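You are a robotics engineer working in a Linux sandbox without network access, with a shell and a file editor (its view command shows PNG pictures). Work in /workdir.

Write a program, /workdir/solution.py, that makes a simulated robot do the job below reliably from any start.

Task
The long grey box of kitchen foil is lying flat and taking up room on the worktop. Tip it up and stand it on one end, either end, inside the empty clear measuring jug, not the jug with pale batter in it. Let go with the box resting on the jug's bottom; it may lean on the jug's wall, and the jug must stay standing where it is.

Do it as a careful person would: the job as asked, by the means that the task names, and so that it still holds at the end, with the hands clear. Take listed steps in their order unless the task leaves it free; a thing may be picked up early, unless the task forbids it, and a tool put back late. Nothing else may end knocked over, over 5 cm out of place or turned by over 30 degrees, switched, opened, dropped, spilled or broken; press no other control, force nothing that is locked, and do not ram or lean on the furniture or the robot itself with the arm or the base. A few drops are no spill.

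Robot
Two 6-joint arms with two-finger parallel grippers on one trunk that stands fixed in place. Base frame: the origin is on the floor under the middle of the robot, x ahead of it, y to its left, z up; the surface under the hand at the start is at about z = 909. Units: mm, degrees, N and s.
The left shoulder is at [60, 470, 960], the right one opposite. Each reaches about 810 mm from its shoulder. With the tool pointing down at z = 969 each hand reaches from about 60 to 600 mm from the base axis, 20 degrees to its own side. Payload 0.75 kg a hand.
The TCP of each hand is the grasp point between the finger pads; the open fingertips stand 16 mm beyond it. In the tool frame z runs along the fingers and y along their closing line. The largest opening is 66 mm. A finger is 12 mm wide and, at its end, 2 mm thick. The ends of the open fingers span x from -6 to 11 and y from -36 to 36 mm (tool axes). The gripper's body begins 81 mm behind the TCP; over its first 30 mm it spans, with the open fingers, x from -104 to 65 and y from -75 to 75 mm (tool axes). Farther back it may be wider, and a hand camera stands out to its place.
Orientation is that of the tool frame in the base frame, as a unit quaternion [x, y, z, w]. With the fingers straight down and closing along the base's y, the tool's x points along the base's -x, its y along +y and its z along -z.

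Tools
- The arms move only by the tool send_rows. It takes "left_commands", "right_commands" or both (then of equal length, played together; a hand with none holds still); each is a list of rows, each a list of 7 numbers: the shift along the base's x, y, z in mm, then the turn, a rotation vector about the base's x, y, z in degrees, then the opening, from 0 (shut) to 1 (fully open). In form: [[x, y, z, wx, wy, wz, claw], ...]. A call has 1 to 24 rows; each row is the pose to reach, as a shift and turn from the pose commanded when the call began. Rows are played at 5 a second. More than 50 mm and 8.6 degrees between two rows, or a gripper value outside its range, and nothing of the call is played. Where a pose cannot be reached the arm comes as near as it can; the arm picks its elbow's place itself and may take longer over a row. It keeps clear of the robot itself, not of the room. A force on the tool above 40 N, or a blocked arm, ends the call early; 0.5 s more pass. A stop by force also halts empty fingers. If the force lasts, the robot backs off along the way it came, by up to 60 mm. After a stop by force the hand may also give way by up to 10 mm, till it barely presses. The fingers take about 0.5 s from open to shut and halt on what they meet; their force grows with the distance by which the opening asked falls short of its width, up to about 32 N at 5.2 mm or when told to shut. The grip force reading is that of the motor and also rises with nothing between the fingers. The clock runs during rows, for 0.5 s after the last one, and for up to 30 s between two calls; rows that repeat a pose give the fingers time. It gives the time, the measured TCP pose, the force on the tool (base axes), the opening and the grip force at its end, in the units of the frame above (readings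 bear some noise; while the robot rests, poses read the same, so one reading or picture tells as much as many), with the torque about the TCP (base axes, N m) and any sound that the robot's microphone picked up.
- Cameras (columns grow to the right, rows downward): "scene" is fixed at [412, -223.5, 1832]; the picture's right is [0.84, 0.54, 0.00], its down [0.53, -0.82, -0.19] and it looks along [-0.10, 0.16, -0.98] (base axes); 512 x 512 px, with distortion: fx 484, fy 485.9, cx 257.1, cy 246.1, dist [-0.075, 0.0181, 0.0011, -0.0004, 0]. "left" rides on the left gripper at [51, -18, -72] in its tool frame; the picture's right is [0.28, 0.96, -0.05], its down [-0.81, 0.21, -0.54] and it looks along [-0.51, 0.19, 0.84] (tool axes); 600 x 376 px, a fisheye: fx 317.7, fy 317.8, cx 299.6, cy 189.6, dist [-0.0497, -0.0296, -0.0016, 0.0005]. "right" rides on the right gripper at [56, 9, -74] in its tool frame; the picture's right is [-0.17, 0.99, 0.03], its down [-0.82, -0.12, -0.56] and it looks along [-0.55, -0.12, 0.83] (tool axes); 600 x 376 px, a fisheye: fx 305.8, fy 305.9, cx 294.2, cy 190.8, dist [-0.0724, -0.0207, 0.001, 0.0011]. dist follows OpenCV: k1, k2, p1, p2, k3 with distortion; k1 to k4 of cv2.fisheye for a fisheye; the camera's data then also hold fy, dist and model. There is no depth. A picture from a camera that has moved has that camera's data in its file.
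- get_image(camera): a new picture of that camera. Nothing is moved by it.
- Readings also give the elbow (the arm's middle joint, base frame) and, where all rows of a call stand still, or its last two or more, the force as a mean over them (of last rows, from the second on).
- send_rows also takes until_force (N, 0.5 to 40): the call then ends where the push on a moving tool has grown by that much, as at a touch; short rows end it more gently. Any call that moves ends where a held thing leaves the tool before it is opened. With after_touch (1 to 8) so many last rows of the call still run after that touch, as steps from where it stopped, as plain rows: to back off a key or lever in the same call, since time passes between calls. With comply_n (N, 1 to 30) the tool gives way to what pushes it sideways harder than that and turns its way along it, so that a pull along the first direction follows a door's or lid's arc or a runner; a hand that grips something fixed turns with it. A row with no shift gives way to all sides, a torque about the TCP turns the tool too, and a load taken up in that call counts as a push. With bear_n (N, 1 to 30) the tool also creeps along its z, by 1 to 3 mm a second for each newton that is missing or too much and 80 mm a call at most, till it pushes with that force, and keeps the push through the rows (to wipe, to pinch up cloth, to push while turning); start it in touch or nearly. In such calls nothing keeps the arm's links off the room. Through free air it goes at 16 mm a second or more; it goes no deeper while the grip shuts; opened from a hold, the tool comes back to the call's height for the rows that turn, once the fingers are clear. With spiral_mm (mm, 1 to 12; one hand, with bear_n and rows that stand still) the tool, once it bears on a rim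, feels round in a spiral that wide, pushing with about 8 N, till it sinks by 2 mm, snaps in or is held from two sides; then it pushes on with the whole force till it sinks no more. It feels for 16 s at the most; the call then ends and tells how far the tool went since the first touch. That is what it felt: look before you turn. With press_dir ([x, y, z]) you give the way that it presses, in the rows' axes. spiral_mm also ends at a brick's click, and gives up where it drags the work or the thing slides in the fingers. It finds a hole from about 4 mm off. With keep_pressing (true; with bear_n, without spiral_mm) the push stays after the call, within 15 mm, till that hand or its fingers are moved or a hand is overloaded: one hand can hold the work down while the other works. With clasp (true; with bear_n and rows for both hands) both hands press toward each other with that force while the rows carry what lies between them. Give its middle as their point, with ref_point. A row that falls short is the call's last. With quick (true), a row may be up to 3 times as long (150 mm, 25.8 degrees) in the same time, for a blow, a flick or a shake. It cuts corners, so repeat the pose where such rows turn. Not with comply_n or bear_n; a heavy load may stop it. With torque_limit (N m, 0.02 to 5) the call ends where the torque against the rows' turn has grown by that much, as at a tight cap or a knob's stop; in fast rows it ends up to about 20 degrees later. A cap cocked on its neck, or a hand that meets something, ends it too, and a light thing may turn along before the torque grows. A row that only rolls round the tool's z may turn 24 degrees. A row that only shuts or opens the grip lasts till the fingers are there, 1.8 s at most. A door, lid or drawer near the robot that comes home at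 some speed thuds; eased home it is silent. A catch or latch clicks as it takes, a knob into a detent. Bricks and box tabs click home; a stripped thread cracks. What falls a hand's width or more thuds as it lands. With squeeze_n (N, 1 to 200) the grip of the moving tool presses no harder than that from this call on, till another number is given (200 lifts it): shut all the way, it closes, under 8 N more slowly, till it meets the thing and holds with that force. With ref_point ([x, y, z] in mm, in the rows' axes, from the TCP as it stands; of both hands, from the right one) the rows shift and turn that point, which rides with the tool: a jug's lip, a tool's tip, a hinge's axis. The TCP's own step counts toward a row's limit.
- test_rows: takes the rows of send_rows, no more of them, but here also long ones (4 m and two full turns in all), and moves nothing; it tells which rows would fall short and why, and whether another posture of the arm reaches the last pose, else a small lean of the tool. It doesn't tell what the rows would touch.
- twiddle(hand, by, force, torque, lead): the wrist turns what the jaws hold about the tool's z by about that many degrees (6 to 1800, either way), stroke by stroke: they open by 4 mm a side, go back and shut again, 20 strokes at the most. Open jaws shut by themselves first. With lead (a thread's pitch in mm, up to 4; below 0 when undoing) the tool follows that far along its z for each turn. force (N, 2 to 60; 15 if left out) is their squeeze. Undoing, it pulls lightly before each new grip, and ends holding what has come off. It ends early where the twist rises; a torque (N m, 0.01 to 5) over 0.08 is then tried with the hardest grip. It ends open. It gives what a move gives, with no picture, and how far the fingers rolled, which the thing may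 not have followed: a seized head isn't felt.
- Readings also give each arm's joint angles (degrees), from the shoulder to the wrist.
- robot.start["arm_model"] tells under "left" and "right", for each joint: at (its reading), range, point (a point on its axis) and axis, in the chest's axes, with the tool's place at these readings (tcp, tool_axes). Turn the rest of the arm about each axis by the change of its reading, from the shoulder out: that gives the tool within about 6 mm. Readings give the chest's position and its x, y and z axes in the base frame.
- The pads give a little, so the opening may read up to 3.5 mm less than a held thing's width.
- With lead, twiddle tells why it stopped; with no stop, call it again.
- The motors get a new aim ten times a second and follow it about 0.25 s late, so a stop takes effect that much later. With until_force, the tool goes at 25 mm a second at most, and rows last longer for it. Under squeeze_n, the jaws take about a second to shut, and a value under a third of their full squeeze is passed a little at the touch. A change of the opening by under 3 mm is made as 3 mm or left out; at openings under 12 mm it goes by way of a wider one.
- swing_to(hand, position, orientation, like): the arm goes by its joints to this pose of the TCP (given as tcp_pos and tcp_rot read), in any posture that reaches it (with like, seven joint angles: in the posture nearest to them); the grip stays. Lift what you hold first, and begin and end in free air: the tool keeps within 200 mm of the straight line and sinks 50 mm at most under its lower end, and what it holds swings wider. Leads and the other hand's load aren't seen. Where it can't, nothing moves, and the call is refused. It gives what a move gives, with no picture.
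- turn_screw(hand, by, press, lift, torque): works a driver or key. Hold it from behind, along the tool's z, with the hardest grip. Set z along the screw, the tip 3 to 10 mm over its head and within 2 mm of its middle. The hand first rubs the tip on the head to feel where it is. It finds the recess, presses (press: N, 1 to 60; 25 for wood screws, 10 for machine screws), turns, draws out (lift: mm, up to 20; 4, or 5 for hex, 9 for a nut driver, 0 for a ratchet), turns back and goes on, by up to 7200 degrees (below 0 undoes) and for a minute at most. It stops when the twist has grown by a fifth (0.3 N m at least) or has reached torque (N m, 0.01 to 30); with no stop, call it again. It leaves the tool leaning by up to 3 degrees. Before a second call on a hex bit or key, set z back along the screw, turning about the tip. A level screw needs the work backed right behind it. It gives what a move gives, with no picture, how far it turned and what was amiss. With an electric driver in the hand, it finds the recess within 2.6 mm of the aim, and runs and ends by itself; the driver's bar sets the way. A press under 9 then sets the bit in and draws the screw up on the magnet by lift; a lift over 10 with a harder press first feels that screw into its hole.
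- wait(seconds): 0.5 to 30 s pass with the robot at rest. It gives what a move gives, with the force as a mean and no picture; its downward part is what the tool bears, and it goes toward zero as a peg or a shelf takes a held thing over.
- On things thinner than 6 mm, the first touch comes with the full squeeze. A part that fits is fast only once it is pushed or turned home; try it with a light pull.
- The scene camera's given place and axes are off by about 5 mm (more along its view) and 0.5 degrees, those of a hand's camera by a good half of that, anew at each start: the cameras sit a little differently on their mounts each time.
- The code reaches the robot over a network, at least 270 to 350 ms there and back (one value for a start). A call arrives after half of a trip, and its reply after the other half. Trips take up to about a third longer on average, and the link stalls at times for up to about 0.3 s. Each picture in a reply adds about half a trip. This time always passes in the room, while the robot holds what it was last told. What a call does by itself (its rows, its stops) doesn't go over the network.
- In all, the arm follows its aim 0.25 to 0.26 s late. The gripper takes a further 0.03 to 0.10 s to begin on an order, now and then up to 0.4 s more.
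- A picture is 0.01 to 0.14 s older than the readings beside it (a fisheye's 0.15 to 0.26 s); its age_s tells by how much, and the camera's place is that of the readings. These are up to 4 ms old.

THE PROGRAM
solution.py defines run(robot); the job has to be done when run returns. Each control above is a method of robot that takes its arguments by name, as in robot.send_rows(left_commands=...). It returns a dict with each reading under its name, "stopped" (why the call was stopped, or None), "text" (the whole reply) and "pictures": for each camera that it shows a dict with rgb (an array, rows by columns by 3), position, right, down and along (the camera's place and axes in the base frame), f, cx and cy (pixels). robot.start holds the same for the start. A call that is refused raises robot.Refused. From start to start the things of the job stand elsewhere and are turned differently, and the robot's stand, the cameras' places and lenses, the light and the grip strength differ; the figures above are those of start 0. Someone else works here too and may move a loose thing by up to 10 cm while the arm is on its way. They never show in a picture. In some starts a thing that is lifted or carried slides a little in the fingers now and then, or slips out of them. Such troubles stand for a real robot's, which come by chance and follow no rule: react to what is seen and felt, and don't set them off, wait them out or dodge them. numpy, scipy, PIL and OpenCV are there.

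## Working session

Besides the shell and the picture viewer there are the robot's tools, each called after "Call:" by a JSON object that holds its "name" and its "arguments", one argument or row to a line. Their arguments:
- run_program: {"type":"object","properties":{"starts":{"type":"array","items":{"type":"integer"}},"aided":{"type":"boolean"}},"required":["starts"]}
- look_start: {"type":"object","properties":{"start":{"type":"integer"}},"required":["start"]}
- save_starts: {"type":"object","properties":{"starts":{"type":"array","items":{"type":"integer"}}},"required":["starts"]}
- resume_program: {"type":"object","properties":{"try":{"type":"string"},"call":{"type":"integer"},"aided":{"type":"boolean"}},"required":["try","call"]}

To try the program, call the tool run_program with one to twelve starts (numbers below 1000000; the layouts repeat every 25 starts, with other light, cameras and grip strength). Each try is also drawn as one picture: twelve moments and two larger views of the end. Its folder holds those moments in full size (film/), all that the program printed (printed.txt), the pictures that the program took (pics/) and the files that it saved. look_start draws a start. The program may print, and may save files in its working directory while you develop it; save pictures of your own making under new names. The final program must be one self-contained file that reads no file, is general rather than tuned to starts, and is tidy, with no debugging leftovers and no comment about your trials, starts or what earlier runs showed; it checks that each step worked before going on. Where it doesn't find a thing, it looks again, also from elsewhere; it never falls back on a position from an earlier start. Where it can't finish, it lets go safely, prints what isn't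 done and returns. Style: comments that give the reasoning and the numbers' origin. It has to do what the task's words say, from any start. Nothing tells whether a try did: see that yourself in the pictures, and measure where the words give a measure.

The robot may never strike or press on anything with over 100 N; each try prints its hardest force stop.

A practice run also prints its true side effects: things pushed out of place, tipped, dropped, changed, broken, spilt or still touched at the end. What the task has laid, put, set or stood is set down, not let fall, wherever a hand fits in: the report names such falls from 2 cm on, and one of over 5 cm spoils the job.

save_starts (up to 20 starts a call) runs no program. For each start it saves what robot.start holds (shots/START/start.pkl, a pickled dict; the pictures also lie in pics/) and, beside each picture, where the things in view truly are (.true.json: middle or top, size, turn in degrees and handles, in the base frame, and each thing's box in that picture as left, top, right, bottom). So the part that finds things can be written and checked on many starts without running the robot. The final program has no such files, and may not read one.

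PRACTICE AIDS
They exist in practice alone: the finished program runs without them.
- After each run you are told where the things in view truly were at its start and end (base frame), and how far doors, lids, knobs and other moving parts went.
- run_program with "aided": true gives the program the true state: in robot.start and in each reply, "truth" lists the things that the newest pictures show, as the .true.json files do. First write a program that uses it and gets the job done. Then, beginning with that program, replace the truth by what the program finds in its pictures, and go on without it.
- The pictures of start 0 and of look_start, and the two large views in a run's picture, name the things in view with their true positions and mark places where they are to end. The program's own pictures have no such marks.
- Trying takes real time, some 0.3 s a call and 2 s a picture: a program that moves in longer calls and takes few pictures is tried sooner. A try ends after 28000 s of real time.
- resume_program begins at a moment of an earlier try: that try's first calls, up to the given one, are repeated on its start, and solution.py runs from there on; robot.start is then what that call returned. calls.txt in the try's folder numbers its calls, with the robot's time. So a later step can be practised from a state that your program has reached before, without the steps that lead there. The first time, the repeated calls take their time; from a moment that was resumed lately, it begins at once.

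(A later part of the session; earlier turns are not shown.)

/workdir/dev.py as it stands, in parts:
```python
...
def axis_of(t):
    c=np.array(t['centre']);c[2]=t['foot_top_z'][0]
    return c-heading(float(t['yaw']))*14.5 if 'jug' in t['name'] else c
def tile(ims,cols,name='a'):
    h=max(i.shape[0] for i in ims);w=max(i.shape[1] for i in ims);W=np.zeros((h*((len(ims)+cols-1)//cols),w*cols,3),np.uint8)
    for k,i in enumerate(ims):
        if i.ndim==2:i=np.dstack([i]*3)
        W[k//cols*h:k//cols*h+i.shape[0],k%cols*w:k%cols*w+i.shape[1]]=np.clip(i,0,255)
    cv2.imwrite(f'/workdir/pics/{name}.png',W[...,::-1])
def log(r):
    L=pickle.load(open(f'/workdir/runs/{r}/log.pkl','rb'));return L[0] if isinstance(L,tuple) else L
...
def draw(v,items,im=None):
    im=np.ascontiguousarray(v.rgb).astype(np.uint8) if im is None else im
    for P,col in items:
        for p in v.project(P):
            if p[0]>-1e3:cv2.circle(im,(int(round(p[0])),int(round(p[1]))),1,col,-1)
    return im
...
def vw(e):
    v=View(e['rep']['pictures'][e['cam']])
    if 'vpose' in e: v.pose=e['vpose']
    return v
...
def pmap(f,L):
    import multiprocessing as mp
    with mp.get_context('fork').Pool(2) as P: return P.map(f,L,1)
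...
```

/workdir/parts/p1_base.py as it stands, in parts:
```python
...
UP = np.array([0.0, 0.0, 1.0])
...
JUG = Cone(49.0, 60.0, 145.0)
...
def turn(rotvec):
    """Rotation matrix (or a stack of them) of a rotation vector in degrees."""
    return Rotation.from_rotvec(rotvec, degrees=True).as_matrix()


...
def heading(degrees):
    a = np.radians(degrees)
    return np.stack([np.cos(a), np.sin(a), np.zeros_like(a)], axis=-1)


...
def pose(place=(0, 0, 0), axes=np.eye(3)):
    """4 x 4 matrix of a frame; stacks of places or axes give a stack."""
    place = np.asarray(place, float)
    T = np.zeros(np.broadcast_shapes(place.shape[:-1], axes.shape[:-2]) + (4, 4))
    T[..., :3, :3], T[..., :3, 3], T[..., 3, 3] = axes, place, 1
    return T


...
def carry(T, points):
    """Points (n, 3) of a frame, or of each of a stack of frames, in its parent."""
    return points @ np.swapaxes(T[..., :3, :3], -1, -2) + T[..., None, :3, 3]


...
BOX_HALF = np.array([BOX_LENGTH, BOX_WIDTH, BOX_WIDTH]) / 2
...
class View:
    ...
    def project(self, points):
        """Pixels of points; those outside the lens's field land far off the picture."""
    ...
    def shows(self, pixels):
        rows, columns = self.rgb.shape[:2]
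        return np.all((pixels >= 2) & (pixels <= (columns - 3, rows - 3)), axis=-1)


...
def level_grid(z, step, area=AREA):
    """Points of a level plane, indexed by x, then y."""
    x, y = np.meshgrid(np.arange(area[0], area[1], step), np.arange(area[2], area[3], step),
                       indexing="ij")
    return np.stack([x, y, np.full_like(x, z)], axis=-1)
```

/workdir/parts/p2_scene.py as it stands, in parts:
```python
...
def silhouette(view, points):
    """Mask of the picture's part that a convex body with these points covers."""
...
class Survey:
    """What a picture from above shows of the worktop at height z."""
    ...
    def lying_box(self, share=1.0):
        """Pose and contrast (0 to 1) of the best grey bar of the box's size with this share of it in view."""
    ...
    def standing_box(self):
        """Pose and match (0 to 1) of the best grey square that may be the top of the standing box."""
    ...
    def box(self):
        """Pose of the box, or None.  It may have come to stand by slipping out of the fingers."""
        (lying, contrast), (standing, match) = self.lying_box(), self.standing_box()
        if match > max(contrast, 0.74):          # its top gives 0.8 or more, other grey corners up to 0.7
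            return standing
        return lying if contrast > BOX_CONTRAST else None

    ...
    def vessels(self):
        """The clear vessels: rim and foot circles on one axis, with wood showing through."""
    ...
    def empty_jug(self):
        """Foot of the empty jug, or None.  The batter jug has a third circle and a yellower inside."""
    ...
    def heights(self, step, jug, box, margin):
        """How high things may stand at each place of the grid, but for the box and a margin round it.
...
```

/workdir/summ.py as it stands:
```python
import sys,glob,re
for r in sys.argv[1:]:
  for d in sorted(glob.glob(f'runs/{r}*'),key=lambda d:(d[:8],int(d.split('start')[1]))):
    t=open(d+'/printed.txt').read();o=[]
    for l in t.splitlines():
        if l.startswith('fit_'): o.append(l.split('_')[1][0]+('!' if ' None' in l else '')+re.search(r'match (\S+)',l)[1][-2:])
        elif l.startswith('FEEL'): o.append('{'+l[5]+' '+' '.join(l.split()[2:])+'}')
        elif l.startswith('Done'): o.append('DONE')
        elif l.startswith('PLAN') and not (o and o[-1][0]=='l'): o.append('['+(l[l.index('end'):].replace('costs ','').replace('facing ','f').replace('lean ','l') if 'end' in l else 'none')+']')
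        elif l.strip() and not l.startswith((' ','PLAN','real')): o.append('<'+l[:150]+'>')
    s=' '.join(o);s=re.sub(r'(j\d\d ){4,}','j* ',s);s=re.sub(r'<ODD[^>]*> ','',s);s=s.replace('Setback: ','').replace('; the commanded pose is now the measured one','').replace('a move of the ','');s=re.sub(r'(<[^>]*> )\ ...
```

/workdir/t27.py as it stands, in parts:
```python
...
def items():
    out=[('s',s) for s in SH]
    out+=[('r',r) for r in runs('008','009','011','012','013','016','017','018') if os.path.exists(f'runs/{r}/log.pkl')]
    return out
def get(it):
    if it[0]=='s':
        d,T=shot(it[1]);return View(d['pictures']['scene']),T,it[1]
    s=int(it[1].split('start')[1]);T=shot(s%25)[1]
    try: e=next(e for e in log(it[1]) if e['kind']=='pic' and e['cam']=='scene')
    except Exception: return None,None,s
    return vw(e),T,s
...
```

Call:
{"name": "run_program", "arguments": {
  "starts": [103,108,128,152,161,194,189,127,130,176,137,181],
  "aided": true
}}

```text
start 103: the program ran to its end; ended at 83 s after 50 calls; force stops 0; side effects: none; picture: runs/024_start103/film.png
truly, at the start (base frame, mm): kitchen foil box middle [443.0, -265.0, 930.0], turned 94.0 degrees; measuring jug top [426.0, 36.0, 911.0], turned 91.0 degrees; measuring jug middle [426.0, 51.0, 980.0], turned 91.0 degrees; orange half middle [559.0, -114.0, 925.0], turned 45.0 degrees; dessert spoon middle [618.0, 113.0, 913.0], turned 81.0 degrees; rice bowl middle [537.0, 236.0, 933.0], turned 139.0 degrees; orange half middle [621.0, 29.0, 925.0], turned 72.0 degrees; batter jug middle [607.0, -389.0, 980.0], turned -89.0 degrees; stock cubes box middle [448.0, -520.0, 932.0], turned 72.0 degrees; tumbler middle [656.0, -203.0, 955.0], turned 139.0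 degrees; preparation unit top drawer middle [470.0, 266.0, 759.0], slid to 0.0 (shut 0.0, open 420.0)
truly, at the end (base frame, mm): kitchen foil box middle [424.0, 41.0, 1031.0], turned 167.0 degrees; measuring jug top [426.0, 36.0, 911.0], turned 91.0 degrees; stock cubes box middle [448.0, -520.0, 932.0], turned 72.0 degrees; batter jug middle [607.0, -389.0, 980.0], turned -89.0 degrees; cereal bowl middle [627.0, 431.0, 939.0], turned 91.0 degrees; rice bowl middle [537.0, 236.0, 933.0], turned 139.0 degrees; side plate middle [643.0, -659.0, 919.0], turned 91.0 degrees
truly, parts that move: preparation unit top drawer slides from 0 (shut) to 420 (open) mm: 0 at the start, 0 to 0 on the way, 0 at the end; waffle iron switch slides from 0 (shut) to 2 (open) mm: -0 at the start, -0 to -0 on the way, -0 at the end; bowl cupboard left door turns from 0 (shut) to 100 (open) degrees: 0 at the start, 0 to 0 on the way, 0 at the end

start 108: the program ran to its end; ended at 120 s after 72 calls; force stops 0; side effects: none; picture: runs/024_start108/film.png
truly, at the start (base frame, mm): kitchen foil box middle [483.0, -174.0, 926.0], turned 106.0 degrees; measuring jug top [453.0, 131.0, 907.0], turned 94.0 degrees; empty drink can middle [275.0, -812.0, 965.0], turned 134.0 degrees; empty drink can middle [185.0, -818.0, 965.0], turned 94.0 degrees; measuring jug middle [452.0, 146.0, 976.0], turned 94.0 degrees; bread bin lid middle [308.0, -1022.0, 1026.0], turned to -0.0 degrees (shut 0.0, open 78.0); dessert spoon middle [592.0, 231.0, 909.0], turned 69.0 degrees; strawberry middle [668.0, -756.0, 924.0], turned 65.0 degrees; stock cubes box middle [492.0, -422.0, 928.0], turned 94.0 degrees; orange half middle [632.0, 131.0, 921.0], turned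 63.0 degrees; tumbler middle [588.0, -122.0, 952.0], turned 130.0 degrees; bread bin middle [313.0, -1092.0, 1001.0], turned -176.0 degrees; strawberry middle [697.0, -787.0, 924.0], turned -178.0 degrees; saucer middle [692.0, -765.0, 915.0], turned 94.0 degrees; orange half middle [659.0, 46.0, 921.0], turned 66.0 degrees; strawberry middle [709.0, -750.0, 924.0], turned -58.0 degrees
truly, at the end (base frame, mm): kitchen foil box middle [450.0, 131.0, 1027.0], turned -6.0 degrees; measuring jug top [453.0, 131.0, 907.0], turned 94.0 degrees; stock cubes box middle [492.0, -422.0, 928.0], turned 94.0 degrees; rice bowl middle [583.0, 348.0, 929.0], turned 122.0 degrees; cereal bowl middle [637.0, 534.0, 935.0], turned 94.0 degrees; empty drink can middle [275.0, -812.0, 965.0], turned 134.0 degrees; measuring jug middle [452.0, 146.0, 976.0], turned 94.0 degrees; batter jug middle [651.0, -286.0, 976.0], turned -86.0 degrees; dessert spoon middle [592.0, 231.0, 909.0], turned 69.0 degrees; empty drink can middle [185.0, -818.0, 965.0], turned 94.0 degrees
truly, parts that move: bread bin lid turns from 0 (shut) to 78 (open) degrees: -0 at the start, -0 to -0 on the way, -0 at the end; waffle iron switch slides from 0 (shut) to 2 (open) mm: -0 at the start, -0 to -0 on the way, -0 at the end; waffle iron lid turns from 0 (shut) to 102 (open) degrees: -0 at the start, -0 to -0 on the way, -0 at the end; bowl cupboard left door turns from 0 (shut) to 100 (open) degrees: 0 at the start, 0 to 0 on the way, 0 at the end; preparation unit top drawer slides from 0 (shut) to 420 (open) mm: 0 at the start, 0 to 0 on the way, 0 at the end

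start 128: the program ran to its end; ended at 133 s after 78 calls; force stops 0; side effects: none; picture: runs/024_start128/film.png
truly, at the start (base frame, mm): kitchen foil box middle [443.0, -265.0, 930.0], turned 94.0 degrees; measuring jug top [426.0, 36.0, 911.0], turned 91.0 degrees; measuring jug middle [426.0, 51.0, 980.0], turned 91.0 degrees; batter jug middle [607.0, -389.0, 980.0], turned -89.0 degrees; stock cubes box middle [448.0, -520.0, 932.0], turned 72.0 degrees; orange half middle [559.0, -114.0, 925.0], turned 45.0 degrees; rice bowl middle [537.0, 236.0, 933.0], turned 139.0 degrees; dessert spoon middle [618.0, 113.0, 913.0], turned 81.0 degrees; orange half middle [621.0, 29.0, 925.0], turned 72.0 degrees; tumbler middle [656.0, -203.0, 955.0], turned 139.0 degrees; preparation unit top drawer middle [470.0, 266.0, 759.0], slid to 0.0 (shut 0.0, open 420.0)
truly, at the end (base frame, mm): kitchen foil box middle [427.0, 38.0, 1031.0], turned -13.0 degrees; measuring jug top [426.0, 36.0, 911.0], turned 91.0 degrees; stock cubes box middle [448.0, -520.0, 932.0], turned 72.0 degrees; batter jug middle [607.0, -389.0, 980.0], turned -89.0 degrees; cereal bowl middle [627.0, 431.0, 939.0], turned 91.0 degrees; rice bowl middle [537.0, 236.0, 933.0], turned 139.0 degrees; side plate middle [643.0, -659.0, 919.0], turned 91.0 degrees
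truly, parts that move: preparation unit top drawer slides from 0 (shut) to 420 (open) mm: 0 at the start, 0 to 0 on the way, 0 at the end; waffle iron switch slides from 0 (shut) to 2 (open) mm: -0 at the start, -0 to -0 on the way, -0 at the end; waffle iron lid turns from 0 (shut) to 102 (open) degrees: -0 at the start, -0 to -0 on the way, -0 at the end

start 152: the program ran to its end; ended at 78 s after 51 calls; force stops 0; side effects: none; picture: runs/024_start152/film.png
truly, at the start (base frame, mm): kitchen foil box middle [426.0, -270.0, 936.0], turned 71.0 degrees; measuring jug top [474.0, 26.0, 918.0], turned 84.0 degrees; measuring jug middle [475.0, 41.0, 986.0], turned 84.0 degrees; stock cubes box middle [406.0, -511.0, 939.0], turned 108.0 degrees; batter jug middle [594.0, -420.0, 986.0], turned -96.0 degrees; tumbler middle [608.0, -274.0, 962.0], turned 35.0 degrees; orange half middle [586.0, -108.0, 931.0], turned 47.0 degrees; dessert spoon middle [650.0, 127.0, 920.0], turned 72.0 degrees; waffle iron switch middle [720.0, -467.0, 934.0], slid to -0.0 (shut 0.0, open 2.0); orange half middle [670.0, -23.0, 931.0], turned 114.0 degrees; rice bowl middle [646.0, 252.0, 939.0], turned 100.0 degrees
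truly, at the end (base frame, mm): kitchen foil box middle [467.0, 25.0, 1038.0], turned -46.0 degrees; measuring jug top [474.0, 26.0, 918.0], turned 84.0 degrees; stock cubes box middle [406.0, -511.0, 939.0], turned 108.0 degrees; batter jug middle [594.0, -420.0, 986.0], turned -96.0 degrees; tumbler middle [608.0, -274.0, 962.0], turned 35.0 degrees; side plate middle [594.0, -692.0, 925.0], turned 84.0 degrees; rice bowl middle [646.0, 252.0, 939.0], turned 100.0 degrees
truly, parts that move: waffle iron switch slides from 0 (shut) to 2 (open) mm: -0 at the start, -0 to -0 on the way, -0 at the end; preparation unit top drawer slides from 0 (shut) to 420 (open) mm: 0 at the start, 0 to 0 on the way, 0 at the end

start 161: the program ran to its end; ended at 78 s after 50 calls; force stops 0; side effects: none; picture: runs/024_start161/film.png
truly, at the start (base frame, mm): kitchen foil box middle [435.0, -230.0, 932.0], turned 81.0 degrees; measuring jug top [445.0, 70.0, 913.0], turned 87.0 degrees; measuring jug middle [445.0, 84.0, 982.0], turned 87.0 degrees; tumbler middle [534.0, -174.0, 961.0], turned 57.0 degrees; orange half middle [599.0, -102.0, 927.0], turned 89.0 degrees; batter jug middle [591.0, -369.0, 982.0], turned -93.0 degrees; stock cubes box middle [406.0, -487.0, 934.0], turned 103.0 degrees; orange half middle [624.0, 33.0, 927.0], turned 78.0 degrees; dessert spoon middle [645.0, 150.0, 915.0], turned 114.0 degrees; rice bowl middle [570.0, 277.0, 934.0], turned 52.0 degrees
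truly, at the end (base frame, mm): kitchen foil box middle [434.0, 70.0, 1033.0], turned -39.0 degrees; measuring jug top [445.0, 70.0, 913.0], turned 87.0 degrees; stock cubes box middle [406.0, -487.0, 934.0], turned 103.0 degrees; batter jug middle [591.0, -369.0, 982.0], turned -93.0 degrees; rice bowl middle [570.0, 277.0, 934.0], turned 52.0 degrees; side plate middle [606.0, -640.0, 921.0], turned 87.0 degrees; tumbler middle [534.0, -174.0, 961.0], turned 57.0 degrees; cereal bowl middle [676.0, 447.0, 941.0], turned 87.0 degrees; measuring jug middle [445.0, 84.0, 982.0], turned 87.0 degrees
truly, parts that move: waffle iron switch slides from 0 (shut) to 2 (open) mm: -0 at the start, -0 to -0 on the way, -0 at the end; waffle iron lid turns from 0 (shut) to 102 (open) degrees: -0 at the start, -0 to -0 on the way, -0 at the end; preparation unit top drawer slides from 0 (shut) to 420 (open) mm: 0 at the start, 0 to 0 on the way, 0 at the end

start 194: the program ran to its end; ended at 76 s after 47 calls; force stops 0; side effects: none; picture: runs/024_start194/film.png
truly, at the start (base frame, mm): kitchen foil box middle [524.0, -296.0, 926.0], turned 87.0 degrees; measuring jug top [535.0, 13.0, 907.0], turned 87.0 degrees; measuring jug middle [536.0, 28.0, 976.0], turned 87.0 degrees; stock cubes box middle [507.0, -549.0, 928.0], turned 57.0 degrees; batter jug middle [679.0, -426.0, 976.0], turned -93.0 degrees; orange half middle [658.0, -141.0, 921.0], turned 51.0 degrees; dessert spoon middle [697.0, 106.0, 909.0], turned 89.0 degrees; tumbler middle [710.0, -262.0, 953.0], turned 36.0 degrees
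truly, at the end (base frame, mm): kitchen foil box middle [537.0, 12.0, 1027.0], turned -21.0 degrees; measuring jug top [535.0, 13.0, 907.0], turned 87.0 degrees; stock cubes box middle [507.0, -549.0, 928.0], turned 57.0 degrees; batter jug middle [679.0, -426.0, 976.0], turned -93.0 degrees
truly, parts that move: waffle iron switch slides from 0 (shut) to 2 (open) mm: -0 at the start, -0 to -0 on the way, -0 at the end; bowl cupboard left door turns from 0 (shut) to 100 (open) degrees: 0 at the start, 0 to 0 on the way, 0 at the end; preparation unit top drawer slides from 0 (shut) to 420 (open) mm: 0 at the start, 0 to 0 on the way, 0 at the end

start 189: the program ran to its end; ended at 80 s after 48 calls; force stops 0; side effects: none; picture: runs/024_start189/film.png
truly, at the start (base frame, mm): kitchen foil box middle [431.0, -319.0, 941.0], turned 101.0 degrees; measuring jug top [469.0, -14.0, 923.0], turned 85.0 degrees; stock cubes box middle [421.0, -577.0, 944.0], turned 111.0 degrees; tumbler middle [584.0, -310.0, 966.0], turned 141.0 degrees; batter jug middle [600.0, -458.0, 991.0], turned -95.0 degrees; orange half middle [551.0, -153.0, 936.0], turned 67.0 degrees; measuring jug middle [470.0, 0.0, 991.0], turned 85.0 degrees
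truly, at the end (base frame, mm): kitchen foil box middle [469.0, -12.0, 1043.0], turned -21.0 degrees; measuring jug top [469.0, -14.0, 923.0], turned 85.0 degrees; stock cubes box middle [421.0, -577.0, 944.0], turned 111.0 degrees; batter jug middle [600.0, -458.0, 991.0], turned -95.0 degrees; tumbler middle [584.0, -310.0, 966.0], turned 141.0 degrees; side plate middle [605.0, -729.0, 931.0], turned 85.0 degrees; orange half middle [551.0, -153.0, 936.0], turned 67.0 degrees
truly, parts that move: waffle iron switch slides from 0 (shut) to 2 (open) mm: -0 at the start, -0 to -0 on the way, -0 at the end; bowl cupboard left door turns from 0 (shut) to 100 (open) degrees: 0 at the start, 0 to 0 on the way, 0 at the end; preparation unit top drawer slides from 0 (shut) to 420 (open) mm: 0 at the start, 0 to 0 on the way, 0 at the end

start 127: the program ran to its end; ended at 93 s after 59 calls; force stops 0; side effects: none; picture: runs/024_start127/film.png
truly, at the start (base frame, mm): kitchen foil box middle [426.0, -270.0, 936.0], turned 71.0 degrees; measuring jug top [474.0, 26.0, 918.0], turned 84.0 degrees; stock cubes box middle [406.0, -511.0, 939.0], turned 108.0 degrees; tumbler middle [609.0, -274.0, 962.0], turned 35.0 degrees; batter jug middle [594.0, -420.0, 986.0], turned -96.0 degrees; orange half middle [587.0, -108.0, 931.0], turned 47.0 degrees; measuring jug middle [475.0, 41.0, 986.0], turned 84.0 degrees; rice bowl middle [646.0, 253.0, 939.0], turned 100.0 degrees; cereal bowl middle [726.0, 390.0, 945.0], turned 84.0 degrees; preparation unit top drawer middle [548.0, 248.0, 766.0], slid to 0.0 (shut 0.0, open 420.0); dessert spoon middle [650.0, 127.0, 920.0], turned 72.0 degrees; orange half middle [670.0, -23.0, 931.0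], turned 114.0 degrees
truly, at the end (base frame, mm): kitchen foil box middle [470.0, 22.0, 1038.0], turned -49.0 degrees; measuring jug top [474.0, 26.0, 918.0], turned 84.0 degrees; stock cubes box middle [406.0, -511.0, 939.0], turned 108.0 degrees; batter jug middle [594.0, -420.0, 986.0], turned -96.0 degrees; tumbler middle [609.0, -274.0, 962.0], turned 35.0 degrees; side plate middle [594.0, -692.0, 925.0], turned 84.0 degrees; rice bowl middle [646.0, 253.0, 939.0], turned 100.0 degrees
truly, parts that move: preparation unit top drawer slides from 0 (shut) to 420 (open) mm: 0 at the start, 0 to 0 on the way, 0 at the end; waffle iron switch slides from 0 (shut) to 2 (open) mm: -0 at the start, -0 to -0 on the way, -0 at the end

start 130: the program ran to its end; ended at 164 s after 82 calls; force stops 0; side effects: none; picture: runs/024_start130/film.png
truly, at the start (base frame, mm): kitchen foil box middle [501.0, -170.0, 933.0], turned 69.0 degrees; measuring jug top [512.0, 115.0, 915.0], turned 89.0 degrees; empty drink can middle [248.0, -809.0, 968.0], turned 129.0 degrees; empty drink can middle [158.0, -806.0, 968.0], turned 89.0 degrees; measuring jug middle [512.0, 130.0, 983.0], turned 89.0 degrees; bread bin lid middle [262.0, -1027.0, 1018.0], turned to -0.0 degrees (shut 0.0, open 78.0); stock cubes box middle [508.0, -436.0, 936.0], turned 116.0 degrees; orange half middle [636.0, 106.0, 928.0], turned 124.0 degrees; dessert spoon middle [680.0, 182.0, 917.0], turned 72.0 degrees
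truly, at the end (base frame, mm): kitchen foil box middle [501.0, -170.0, 933.0], turned 69.0 degrees; measuring jug top [512.0, 115.0, 915.0], turned 89.0 degrees; stock cubes box middle [508.0, -436.0, 936.0], turned 116.0 degrees; rice bowl middle [632.0, 367.0, 936.0], turned 102.0 degrees; empty drink can middle [248.0, -809.0, 968.0], turned 129.0 degrees; batter jug middle [670.0, -319.0, 983.0], turned -91.0 degrees; empty drink can middle [158.0, -806.0, 968.0], turned 89.0 degrees; measuring jug middle [512.0, 130.0, 983.0], turned 89.0 degrees
truly, parts that move: bread bin lid turns from 0 (shut) to 78 (open) degrees: -0 at the start, -0 to -0 on the way, -0 at the end; waffle iron switch slides from 0 (shut) to 2 (open) mm: -0 at the start, -0 to -0 on the way, -0 at the end

start 176: the program ran to its end; ended at 78 s after 48 calls; force stops 0; side effects: none; picture: runs/024_start176/film.png
truly, at the start (base frame, mm): kitchen foil box middle [491.0, -299.0, 937.0], turned 85.0 degrees; measuring jug top [492.0, -9.0, 918.0], turned 89.0 degrees; measuring jug middle [492.0, 6.0, 987.0], turned 89.0 degrees; tumbler middle [588.0, -247.0, 967.0], turned 70.0 degrees; stock cubes box middle [478.0, -548.0, 939.0], turned 117.0 degrees
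truly, at the end (base frame, mm): kitchen foil box middle [489.0, -9.0, 1038.0], turned 17.0 degrees; measuring jug top [492.0, -9.0, 918.0], turned 89.0 degrees; stock cubes box middle [478.0, -548.0, 939.0], turned 117.0 degrees; batter jug middle [653.0, -442.0, 987.0], turned -91.0 degrees; tumbler middle [588.0, -247.0, 967.0], turned 70.0 degrees
truly, parts that move: waffle iron switch slides from 0 (shut) to 2 (open) mm: -0 at the start, -0 to -0 on the way, -0 at the end; waffle iron lid turns from 0 (shut) to 102 (open) degrees: -0 at the start, -0 to -0 on the way, -0 at the end; preparation unit top drawer slides from 0 (shut) to 420 (open) mm: 0 at the start, 0 to 0 on the way, 0 at the end

start 137: the program ran to its end; ended at 408 s after 168 calls; force stops 0; side effects: none; picture: runs/024_start137/film.png
truly, at the start (base frame, mm): kitchen foil box middle [467.0, -183.0, 937.0], turned 73.0 degrees; measuring jug top [476.0, 125.0, 918.0], turned 90.0 degrees; empty drink can middle [242.0, -807.0, 970.0], turned 130.0 degrees; empty drink can middle [152.0, -807.0, 970.0], turned 90.0 degrees; measuring jug middle [476.0, 139.0, 987.0], turned 90.0 degrees; bread bin lid middle [263.0, -1021.0, 1031.0], turned to -0.0 degrees (shut 0.0, open 78.0); strawberry middle [638.0, -774.0, 935.0], turned 62.0 degrees; dessert spoon middle [602.0, 242.0, 920.0], turned 97.0 degrees; strawberry middle [665.0, -806.0, 935.0], turned 179.0 degrees; saucer middle [662.0, -784.0, 926.0], turned 90.0 degrees; orange half middle [593.0, -5.0, 932.0], turned 92.0 degrees; stock cubes box middle [480.0, -414.0, 939.0], turned 137.0 degrees; strawberry middle [679.0, -770.0, 935.0], turned -61.0 degrees; bread bin middle [264.0, -1088.0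, 1008.0], turned -180.0 degrees; slice of bread middle [552.0, -1035.0, 921.0]; side plate middle [680.0, -574.0, 926.0], turned 90.0 degrees
truly, at the end (base frame, mm): kitchen foil box middle [478.0, 126.0, 1038.0], turned -59.0 degrees; measuring jug top [476.0, 125.0, 918.0], turned 90.0 degrees; stock cubes box middle [480.0, -414.0, 939.0], turned 137.0 degrees; rice bowl middle [605.0, 378.0, 939.0], turned 116.0 degrees; empty drink can middle [242.0, -807.0, 970.0], turned 130.0 degrees; batter jug middle [649.0, -304.0, 987.0], turned -90.0 degrees; measuring jug middle [476.0, 139.0, 987.0], turned 90.0 degrees; dessert spoon middle [602.0, 242.0, 920.0], turned 97.0 degrees; cereal bowl middle [683.0, 516.0, 946.0], turned 90.0 degrees; side plate middle [680.0, -574.0, 926.0], turned 90.0 degrees
truly, parts that move: bread bin lid turns from 0 (shut) to 78 (open) degrees: -0 at the start, -0 to -0 on the way, -0 at the end; waffle iron switch slides from 0 (shut) to 2 (open) mm: -0 at the start, -0 to -0 on the way, -0 at the end; waffle iron lid turns from 0 (shut) to 102 (open) degrees: -0 at the start, -0 to -0 on the way, -0 at the end; preparation unit top drawer slides from 0 (shut) to 420 (open) mm: 0 at the start, 0 to 0 on the way, 0 at the end

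start 181: the program ran to its end; ended at 99 s after 58 calls; force stops 0; side effects: none; picture: runs/024_start181/film.png
truly, at the start (base frame, mm): kitchen foil box middle [429.0, -238.0, 934.0], turned 73.0 degrees; measuring jug top [459.0, 73.0, 915.0], turned 85.0 degrees; measuring jug middle [460.0, 88.0, 984.0], turned 85.0 degrees; stock cubes box middle [405.0, -464.0, 936.0], turned 55.0 degrees; batter jug middle [589.0, -370.0, 984.0], turned -95.0 degrees; orange half middle [553.0, -43.0, 929.0], turned 39.0 degrees; tumbler middle [639.0, -237.0, 961.0], turned 25.0 degrees; orange half middle [604.0, 57.0, 929.0], turned 83.0 degrees; dessert spoon middle [676.0, 138.0, 917.0], turned 80.0 degrees; rice bowl middle [587.0, 306.0, 936.0], turned 59.0 degrees; waffle iron switch middle [716.0, -414.0, 931.0], slid to -0.0 (shut 0.0, open 2.0)
truly, at the end (base frame, mm): kitchen foil box middle [457.0, 79.0, 1035.0], turned 116.0 degrees; stock cubes box middle [405.0, -464.0, 936.0], turned 55.0 degrees; batter jug middle [589.0, -370.0, 984.0], turned -95.0 degrees; rice bowl middle [587.0, 306.0, 936.0], turned 59.0 degrees; side plate middle [594.0, -642.0, 923.0], turned 85.0 degrees; cereal bowl middle [704.0, 443.0, 943.0], turned 85.0 degrees; tumbler middle [639.0, -237.0, 961.0], turned 25.0 degrees; measuring jug middle [460.0, 88.0, 984.0], turned 85.0 degrees
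truly, parts that move: waffle iron switch slides from 0 (shut) to 2 (open) mm: -0 at the start, -0 to -0 on the way, -0 at the end; waffle iron lid turns from 0 (shut) to 102 (open) degrees: -0 at the start, -0 to -0 on the way, -0 at the end; preparation unit top drawer slides from 0 (shut) to 420 (open) mm: 0 at the start, 0 to 0 on the way, 0 at the end
```

```bash
cd /workdir; python summ.py 024; grep "PLAN\|scene" runs/024_start130/printed.txt | cut -c1-140 | head -8;  grep "PLAN" runs/024_start137/printed.txt | cut -c1-140
```

```text
024_start103 [end 92 s 70 tilt 10 0.0 0.0 0.1 f75 l0] l94 l90 {F 9 9 8 8} h84 j57 h92 u61 u64 {F 14 10 7 9} u67 u62 {T 9 5 7 1 -1} u58 DONE
024_start108 [end -76 s 70 tilt -8 0.8 0.8 2.4 f37 l12] l96 l96 l96 {F 7 9 8 10} [end 104 s 70 tilt 0 0.0 0.0 0.7 f77 l12] l95 l94 {F 9 9 8 9} h91 j60 h90 u62 u58 {F -0 11 8 9 6} u55 {T 9 8 1 -0} u59 DONE
024_start127 [end -108 s 70 tilt 0 0.0 0.0 0.2 f12 l6] l96 l92 <the box is no longer where it was> [end -108 s 70 tilt 0 0.0 0.0 0.2 f12 l6] l96 l94 l94 {F 11 8 7 9} h89 j48 h94 u58 u54 {F 17 7 8} u46 {T 9 8 1 -0} u49 DONE
024_start128 [end 96 s 70 tilt 0 0.0 0.0 0.3 f75 l0] l94 l!48 <the box is no longer where it was> [end -88 s -100 tilt 0 0.0 2.3 0.0 FETCH] l94 l95 {F 9 10 6 10} [end 92 s 70 tilt 0 0.0 2.4 0.5 f75 l0] l94 l94 {F 9 8 8 8} h89 j60 h89 u61 u64 {F 11 7 9 9} u58 {T 9 8 5 0 0} u56 DONE
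024_start130 [end -111 s 100 tilt 30 2.2 2.2 0.0 FETCH] l93 l98 <no hand can take the box from where it is to the jug> [end -111 s 100 tilt 30 2.2 2.2 0.0 FETCH] l92 l98 <no hand can take the box from where it is to the jug> [end -111 s 100 tilt 30 2.2 2.2 0.0 FETCH] l92 l98 <no hand can take the box from where it is to the jug> [end -111 s 100 tilt 30 2.2 2.2 0.0 FETCH] l92 l98 <no hand can take the box from where it is to the jug> [end -111 s 100 tilt 30 2.2 2.2 0.0 FETCH] l92 l98 <no hand can take the box from where it is to the jug> [end -111 s 100 tilt 30 2.2 2.2 0.0 FETCH] l93 l98 <no hand can take the box from where it is to the jug> [end -111 s 100 tilt 30 2.2 2.2 0.0 FETCH] l92 l98 <no hand can take the box from where it is to the jug> [end -111 s 100 tilt 30 2.3 2.3 0.0 FETCH] l92 l98 <no hand can take the box from where it is to the jug> <Not done: the foil box is not seen standing in the empty jug.>
024_start137 [end -108 s 70 tilt 0 0.0 0.0 0.8 f34 l18] l90 l95 {F 8 9 7 9} h94 j62 h91 u60 u58 {F 9 8 8 7 10} u59 {T 15 2 10 2 -0} u51 j* <no camera shows the empty jug> j* <no camera shows the empty jug> j* <no camera shows the empty jug> j* <no camera shows the empty jug> j* <no camera shows the empty jug> j* <no camera shows the empty jug> j* <no camera shows the empty jug> <Not done: the foil box is not seen standing in the empty jug.>
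024_start152 [end -108 s 70 tilt 0 0.0 0.0 0.2 f23 l6] l96 l94 l94 {F 10 8 9 8} h92 j54 h97 u57 u57 {F 10 10 2 8 8} u51 {T 8 8 7 0 1} u49 DONE
024_start161 [end -100 s 70 tilt 0 0.1 0.4 0.4 f17 l12] l97 l95 {F 9 9 7 9} h95 j62 h96 u55 u52 {F 12 9 6 5 9} u45 u42 {T 9 9 2 1} u56 DONE
024_start176 [end -96 s 70 tilt 0 0.0 0.0 0.2 f19 l0] l97 l96 {F 8 9 8 9} h83 j56 h92 u58 u57 {F 9 9 7 10 9} u55 {T 8 8 -0 0} u51 DONE
024_start181 [end 72 s 70 tilt 10 0.0 1.1 0.4 f74 l12] l94 l96 <the box is no longer where it was> [end -108 s 70 tilt 0 0.0 1.4 0.5 f16 l12] l95 l94 {F 10 9 8 10} h93 j54 h96 u52 u55 {F 15 9 10 7} u53 {T 6 8 1 1} u51 DONE
024_start189 [end 100 s 70 tilt 10 0.0 0.0 0.0 f69 l0] l94 l92 {F 10 8 9 8} h69 j58 h89 u69 u67 {F 11 9 8 8} u60 {T 7 9 9 1 -0} u59 DONE
024_start194 [end 88 s 70 tilt 0 0.0 0.0 0.5 f66 l6] l92 l92 {F 10 8 9 7} h88 j59 h91 u60 u58 {F 16 8 4 6} u58 {T 8 9 0 1} u54 DONE
  pic 0 scene ([501.0, -170.0, 933.0], 69.0, 0, [911.0, 956.0])
PLAN right [ 490.  -178.   932.5] jug [502. 112. 910.] t 0.9 end -111 s 100 tilt 30 costs 2.2 2.2 0.0 FETCH
PLAN right [ 495.1 -160.8  928.2] jug [502.  112.  905.7] t 1.0 end -109 s -80 tilt 10 costs 4.0 2.6 0.0 FETCH
  pic 9 scene ([501.0, -170.0, 933.0], 69.0, 0, [911.0, 956.0])
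PLAN right [ 490.  -178.   932.5] jug [502. 112. 910.] t 0.8 end -111 s 100 tilt 30 costs 2.2 2.2 0.0 FETCH
PLAN right [ 495.3 -161.   928.6] jug [502.  112.  906.1] t 0.9 end -109 s -80 tilt 10 costs 4.1 2.7 0.0 FETCH
  pic 18 scene ([501.0, -170.0, 933.0], 69.0, 0, [911.0, 956.0])
PLAN right [ 490.  -178.   932.5] jug [502. 112. 910.] t 0.9 end -111 s 100 tilt 30 costs 2.2 2.2 0.0 FETCH
PLAN right [ 482.  -186.   932.5] jug [494. 128. 910.] t 0.3 end -108 s 70 tilt 0 costs 0.0 0.0 0.8 facing 34 lean 18
PLAN right [ 470.  -184.8  934.6] jug [494.  128.  912.1] t 0.2 end -108 s 70 tilt 0 costs 0.0 0.0 0.8 facing 34 lean 18
PLAN right [ 469.4 -186.3  934. ] jug [494.  128.  911.5] t 0.3 end -108 s 70 tilt 0 costs 0.0 0.0 0.8 facing 34 lean 18
```

```bash
cd /workdir && cat > t32.py <<'E'
from dev import *
ims=[]
for a in sys.argv[1:]:
    r,k=a.split(':');e=[e for e in log(r) if e['kind']=='pic' and e['cam']=='scene'][int(k)]
    v=vw(e);S=Survey(v,910.);b=S.box();j=S.empty_jug()
    print(a,v.eye,'box',None if b is None else b[:3,3],'lying %.2f'%S.lying_box()[1],'standing',[x[:3,3] if np.ndim(x) else x for x in S.standing_box()],'jug',j,[(x.foot[:2],'JT'[x.cone is not JUG],round(float(x.match),2)) for x in S.vessels])
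    im=v.rgb.copy()
    if b is not None and j is not None:
        H=S.heights(6.,j,b,9);P=level_grid(935,6.)
        im=draw(v,[(P[(H>lo)&(H<=hi)],c) for lo,hi,c in((0,60,(0,255,0)),(60,110,(0,0,255)),(110,135,(255,0,255)),(135,200,(255,0,0)))])
    ims.append(im)
tile(ims,3)
E
python t32.py 024_start130:0 024_start108:0 024_start128:1 024_start137:0 024_start137:2 024_start137:3
```

```text
024_start130:0 [ 675.9  -78.9 1918. ] box [ 490.  -178.   932.5] lying 0.95 standing [array([ 384.4, -164.7, 1030. ]), np.float64(0.7804403151790698)] jug [502. 112. 910.] [(array([ 628., -146.]), 'T', 0.8), (array([ 662., -312.]), 'J', 0.78), (array([502., 112.]), 'J', 0.76), (array([628., 334.]), 'J', 0.32), (array([ 588., -224.]), 'J', 0.22)]
024_start108:0 [  48.1 -300.2 1936.8] box [ 486.  -166.   932.5] lying 0.87 standing [array([ 893.6, -416.6, 1030. ]), np.float64(0.5345732529233613)] jug [462. 138. 910.] [(array([462., 138.]), 'J', 0.45), (array([ 654., -264.]), 'J', 0.36), (array([ 590., -116.]), 'T', 0.34), (array([522., 262.]), 'J', 0.26), (array([672., 244.]), 'T', 0.21)]
024_start128:1 [ 633.  -283.5 2134.8] box [ 506.  -326.   932.5] lying 0.97 standing [array([ 529.3, -242. , 1030. ]), np.float64(0.5778110706774464)] jug [418.  42. 910.] [(array([ 600., -368.]), 'J', 0.7), (array([ 646., -198.]), 'T', 0.69), (array([418.,  42.]), 'J', 0.69)]
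024_start137:0 [  19.2 -224.  1945.4] box [ 482.  -186.   932.5] lying 0.89 standing [array([ 367.2, -265.2, 1030. ]), np.float64(0.5305497681394981)] jug [494. 128. 910.] [(array([494., 128.]), 'J', 0.37), (array([ 672., -292.]), 'J', 0.34), (array([ 702., -132.]), 'T', 0.25), (array([558., 246.]), 'T', 0.21), (array([788., 426.]), 'J', 0.2)]
024_start137:2 [  19.2 -224.  1945.4] box [558.  182.  932.5] lying 0.69 standing [array([ 502.6,  137.9, 1030. ]), np.float64(0.626273758248626)] jug None [(array([ 672., -294.]), 'J', 0.34), (array([494., 126.]), 'J', 0.28), (array([ 700., -128.]), 'T', 0.25)]
024_start137:3 [  19.2 -224.  1945.4] box [562.  186.  932.5] lying 0.69 standing [array([ 502.9,  137.5, 1030. ]), np.float64(0.6465039273292246)] jug None [(array([ 672., -294.]), 'J', 0.35), (array([494., 126.]), 'J', 0.28), (array([ 700., -132.]), 'T', 0.28)]
```

View /workdir/pics/a.png

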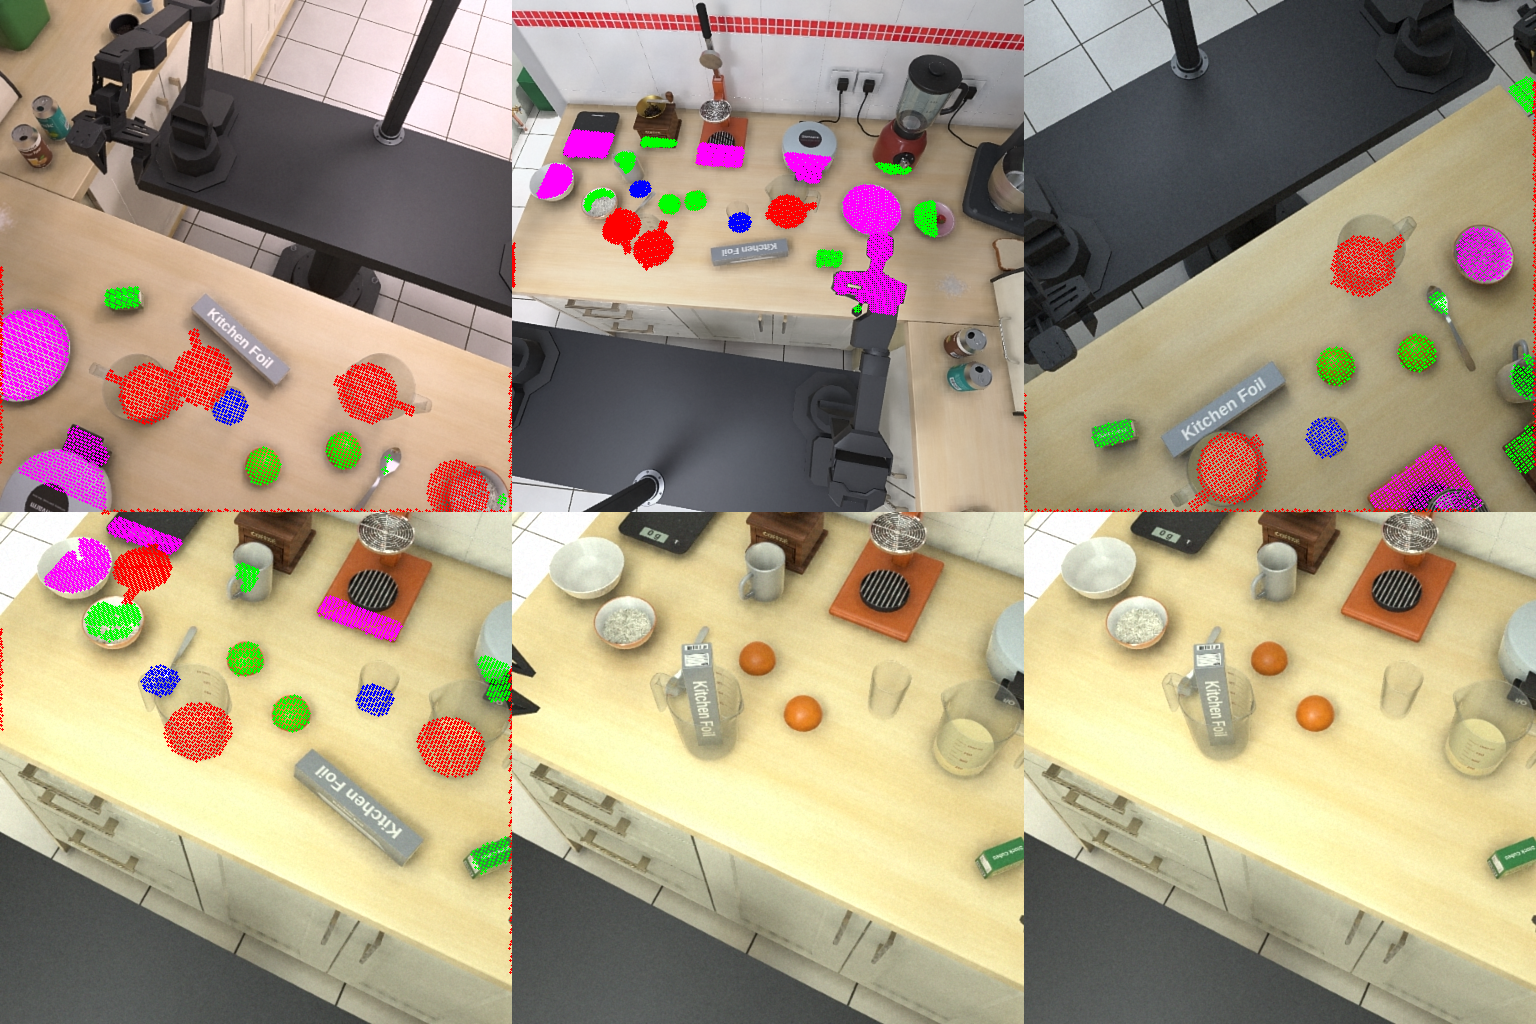

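```bash
cd /workdir && sed -i "s/'016','017','018') if/'016','017','018','024') if/" t27.py && cat t24.py; cat > t33.py <<'E'
from t27 import *
def lab(x,T):
    for n,l in(('measuring jug','E'),('batter jug','B'),('tumbler','T'),('rice bowl','R')):
        if n in T and np.linalg.norm((axis_of(T[n])-x.foot)[:2])<(30 if l!='R' else 50): return l
    return 'o'
def wall(S,foot,c):
    cov=lambda *cs:silhouette(S.view,np.concatenate([foot+heading(np.arange(0,360,10.))*r+UP*h for r,h in cs]))
    fl,mo=(c.foot,0),(c.rim,c.height);w=cov(fl,mo)&~(cov(fl)&cov(mo));near=ndimage.binary_dilation(cov(fl,mo),iterations=4)&S.wood
    if min((w&near).sum(),(near&~w).sum())<30:return 0,0
    hp=lambda a:a-cv2.GaussianBlur(a*near,(0,0),3)/(cv2.GaussianBlur(near*np.float32(1),(0,0),3)+1e-6)
    return -np.corrcoef(S.light[near],w[near])[0,1],-np.corrcoef(hp(S.light)[near],hp(cv2.GaussianBlur(w.astype(np.float32),(0,0),1.2))[near])[0,1]
def f(it):
    v,T,s=get(it)
    if v is None: return []
    S=Survey(v,910);tb=T['kitchen foil box'];B=np.linalg.inv(pose(tb['centre'],turn(UP*tb['yaw'])))
    gap=lambda p:np.linalg.norm(np.maximum(np.abs(carry(B,p[None])[0,:2])-BOX_HALF[:2],0))
    o=[(str(it[1]),lab(x,T),'JT'[x.cone is not JUG],x.match,x.match/S.vessels[0].match,*wall(S,x.foot,x.cone),gap(x.foot)-x.cone.rim,sum(y.cone is x.cone for y in S.vessels[:k])) for k,x in enumerate(S.vessels)]
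    for n,l in(('batter jug','B'),('tumbler','T')):
        if l not in [r[1] for r in o]: o.append((str(it[1]),'miss',l,float(v.shows(v.project(axis_of(T[n])+UP*50))),0,0,0,gap(axis_of(T[n]))-(60 if l=='B' else 34),0))
    return o
R=sum(pmap(f,items()),[]);pickle.dump(R,open('/tmp/t33.pkl','wb'))
p=lambda r:'%s %s%s %.2f %.2f w%.2f %.2f g%.0f #%d'%r
print('weak true',*[p(r) for r in sorted([r for r in R if r[1] in'EBT'],key=lambda r:r[4])[:22]],sep='\n')
print('miss',*[p(r) for r in R if r[1]=='miss'],sep='\n')
print('phantom',len([r for r in R if r[1]=='o']),*[p(r) for r in sorted([r for r in R if r[1]=='o' and r[7]<110],key=lambda r:-r[4])],sep='\n')
E
python t33.py
```

```text
from dev import *
def one(r):
    L=log(r);es=[e for e in L if e['kind']=='pic' and e['cam']=='scene'];o=[];seen=set()
    for e in es:
        T=tr(e['rep'])
        if T is None or T['foot_top_z'][0]>921 or tuple(T['centre']) in seen or 3<T['tilt']%90<87: continue
        seen.add(tuple(T['centre']));S=Survey(vw(e),910.);o.append((T['centre'][2]>1000,round(float(S.lying_box()[1]),2),round(float(S.standing_box()[1]),2),r[:3]+'_'+r[9:],0))
    if 'Done' in open(f'runs/{r}/printed.txt').read():
        J=Survey(vw(es[0]),910.).empty_jug()
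        f=sorted(glob.glob(f'runs/{r}/film/*'))[-1];p=dict(e['rep']['pictures']['scene']);p['rgb']=cv2.resize(cv2.imread(f)[:,120:520,::-1],(512,512),interpolation=cv2.INTER_CUBIC)
        S=Survey(View(p),910.);a,c=S.lying_box();o.append((True,round(float(c),2),round(float(S.standing_box()[1]),2),r[:3]+'_'+r[9:]+'end',int(np.linalg.norm(a[:2,3]-J[:2]))))
    return o
R=sum(pmap(one,runs(*sys.argv[1:])),[]);A=[x[1:] for x in R if not x[0]];B=[x[1:] for x in R if x[0]]
print(len(A),'lying: low c',sorted(A)[:5],'\n high m',sorted(A,key=lambda x:-x[1])[:5]);print(len(B),'standing: high c',sorted(B)[::-1][:5],'\n low m',sorted(B,key=lambda x:x[1])[:6])
weak true
106 TT 0.21 0.34 w0.11 0.54 g143 #0
008_start4 BJ 0.30 0.37 w0.14 0.18 g89 #1
013_start4 BJ 0.30 0.37 w0.14 0.18 g89 #1
4 BJ 0.30 0.39 w0.22 0.25 g89 #1
142 TT 0.26 0.41 w0.66 0.39 g158 #0
191 TT 0.27 0.41 w0.23 0.40 g130 #0
024_start103 TT 0.30 0.42 w0.61 0.65 g147 #0
3 TT 0.35 0.43 w0.71 0.84 g166 #0
184 TT 0.35 0.43 w-0.25 -0.18 g136 #0
101 TT 0.27 0.43 w0.25 0.65 g36 #0
127 TT 0.30 0.44 w0.39 0.61 g118 #0
009_start15 TT 0.34 0.44 w0.30 0.53 g118 #0
15 TT 0.31 0.44 w0.32 0.54 g116 #0
011_start3 TT 0.36 0.45 w0.72 0.84 g166 #0
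008_start3 TT 0.36 0.45 w0.72 0.84 g166 #0
012_start28 BJ 0.35 0.45 w0.29 0.14 g75 #1
009_start17 TT 0.33 0.46 w0.54 0.52 g149 #0
012_start17 TT 0.33 0.46 w0.54 0.52 g149 #0
011_start17 TT 0.33 0.46 w0.54 0.52 g149 #0
016_start50 TT 0.33 0.46 w0.34 0.69 g53 #0
51 TT 0.30 0.47 w0.33 0.71 g42 #0
016_start51 TT 0.31 0.48 w0.32 0.70 g42 #0
miss
39 missB 1.00 0.00 w0.00 0.00 g66 #0
39 missT 1.00 0.00 w0.00 0.00 g95 #0
44 missB 0.00 0.00 w0.00 0.00 g80 #0
143 missB 0.00 0.00 w0.00 0.00 g89 #0
016_start44 missB 0.00 0.00 w0.00 0.00 g80 #0
017_start44 missB 0.00 0.00 w0.00 0.00 g80 #0
phantom
174
39 oJ 0.29 0.53 w-0.06 -0.10 g31 #1
64 oT 0.22 0.41 w0.12 -0.05 g63 #1
176 oJ 0.20 0.41 w-0.03 -0.16 g16 #3
29 oT 0.29 0.40 w-0.24 -0.15 g67 #1
143 oT 0.34 0.40 w0.10 0.13 g97 #1
016_start44 oT 0.29 0.37 w0.18 0.32 g68 #1
017_start44 oT 0.29 0.37 w0.18 0.32 g68 #1
91 oJ 0.23 0.36 w0.01 0.05 g103 #3
44 oT 0.27 0.36 w0.21 0.32 g68 #1
158 oT 0.25 0.35 w0.22 0.27 g-29 #1
009_start29 oT 0.26 0.34 w-0.12 -0.08 g69 #1
135 oJ 0.20 0.34 w-0.49 -0.02 g45 #2
011_start29 oT 0.25 0.33 w-0.21 -0.15 g67 #1
012_start29 oT 0.25 0.33 w-0.21 -0.15 g67 #1
153 oJ 0.24 0.33 w-0.05 0.08 g102 #2
175 oJ 0.20 0.32 w0.03 -0.02 g110 #3
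27 oT 0.24 0.32 w-0.21 0.17 g-34 #1
016_start52 oJ 0.21 0.32 w0.28 -0.13 g25 #2
25 oT 0.24 0.31 w0.36 0.34 g51 #1
012_start27 oT 0.25 0.31 w-0.23 0.14 g-34 #1
016_start50 oT 0.21 0.30 w0.09 0.06 g3 #1
90 oT 0.24 0.30 w-0.03 0.20 g-21 #1
131 oJ 0.21 0.29 w-0.38 -0.03 g40 #2
119 oJ 0.22 0.29 w-0.18 0.01 g55 #3
130 oJ 0.23 0.28 w0.19 -0.11 g18 #3
68 oJ 0.21 0.28 w0.14 -0.03 g13 #3
169 oJ 0.21 0.28 w0.50 -0.02 g25 #3
024_start130 oJ 0.22 0.28 w0.20 -0.11 g18 #3
8 oJ 0.22 0.26 w-0.47 -0.02 g58 #3
100 oJ 0.21 0.26 w-0.30 0.02 g38 #3
016_start53 oJ 0.22 0.26 w-0.39 -0.08 g44 #3
3 oT 0.21 0.26 w0.40 0.34 g72 #1
018_start68 oJ 0.21 0.25 w0.15 -0.03 g13 #3
008_start3 oT 0.20 0.25 w0.39 0.32 g72 #1
024_start181 oJ 0.21 0.24 w-0.09 -0.07 g12 #2
```

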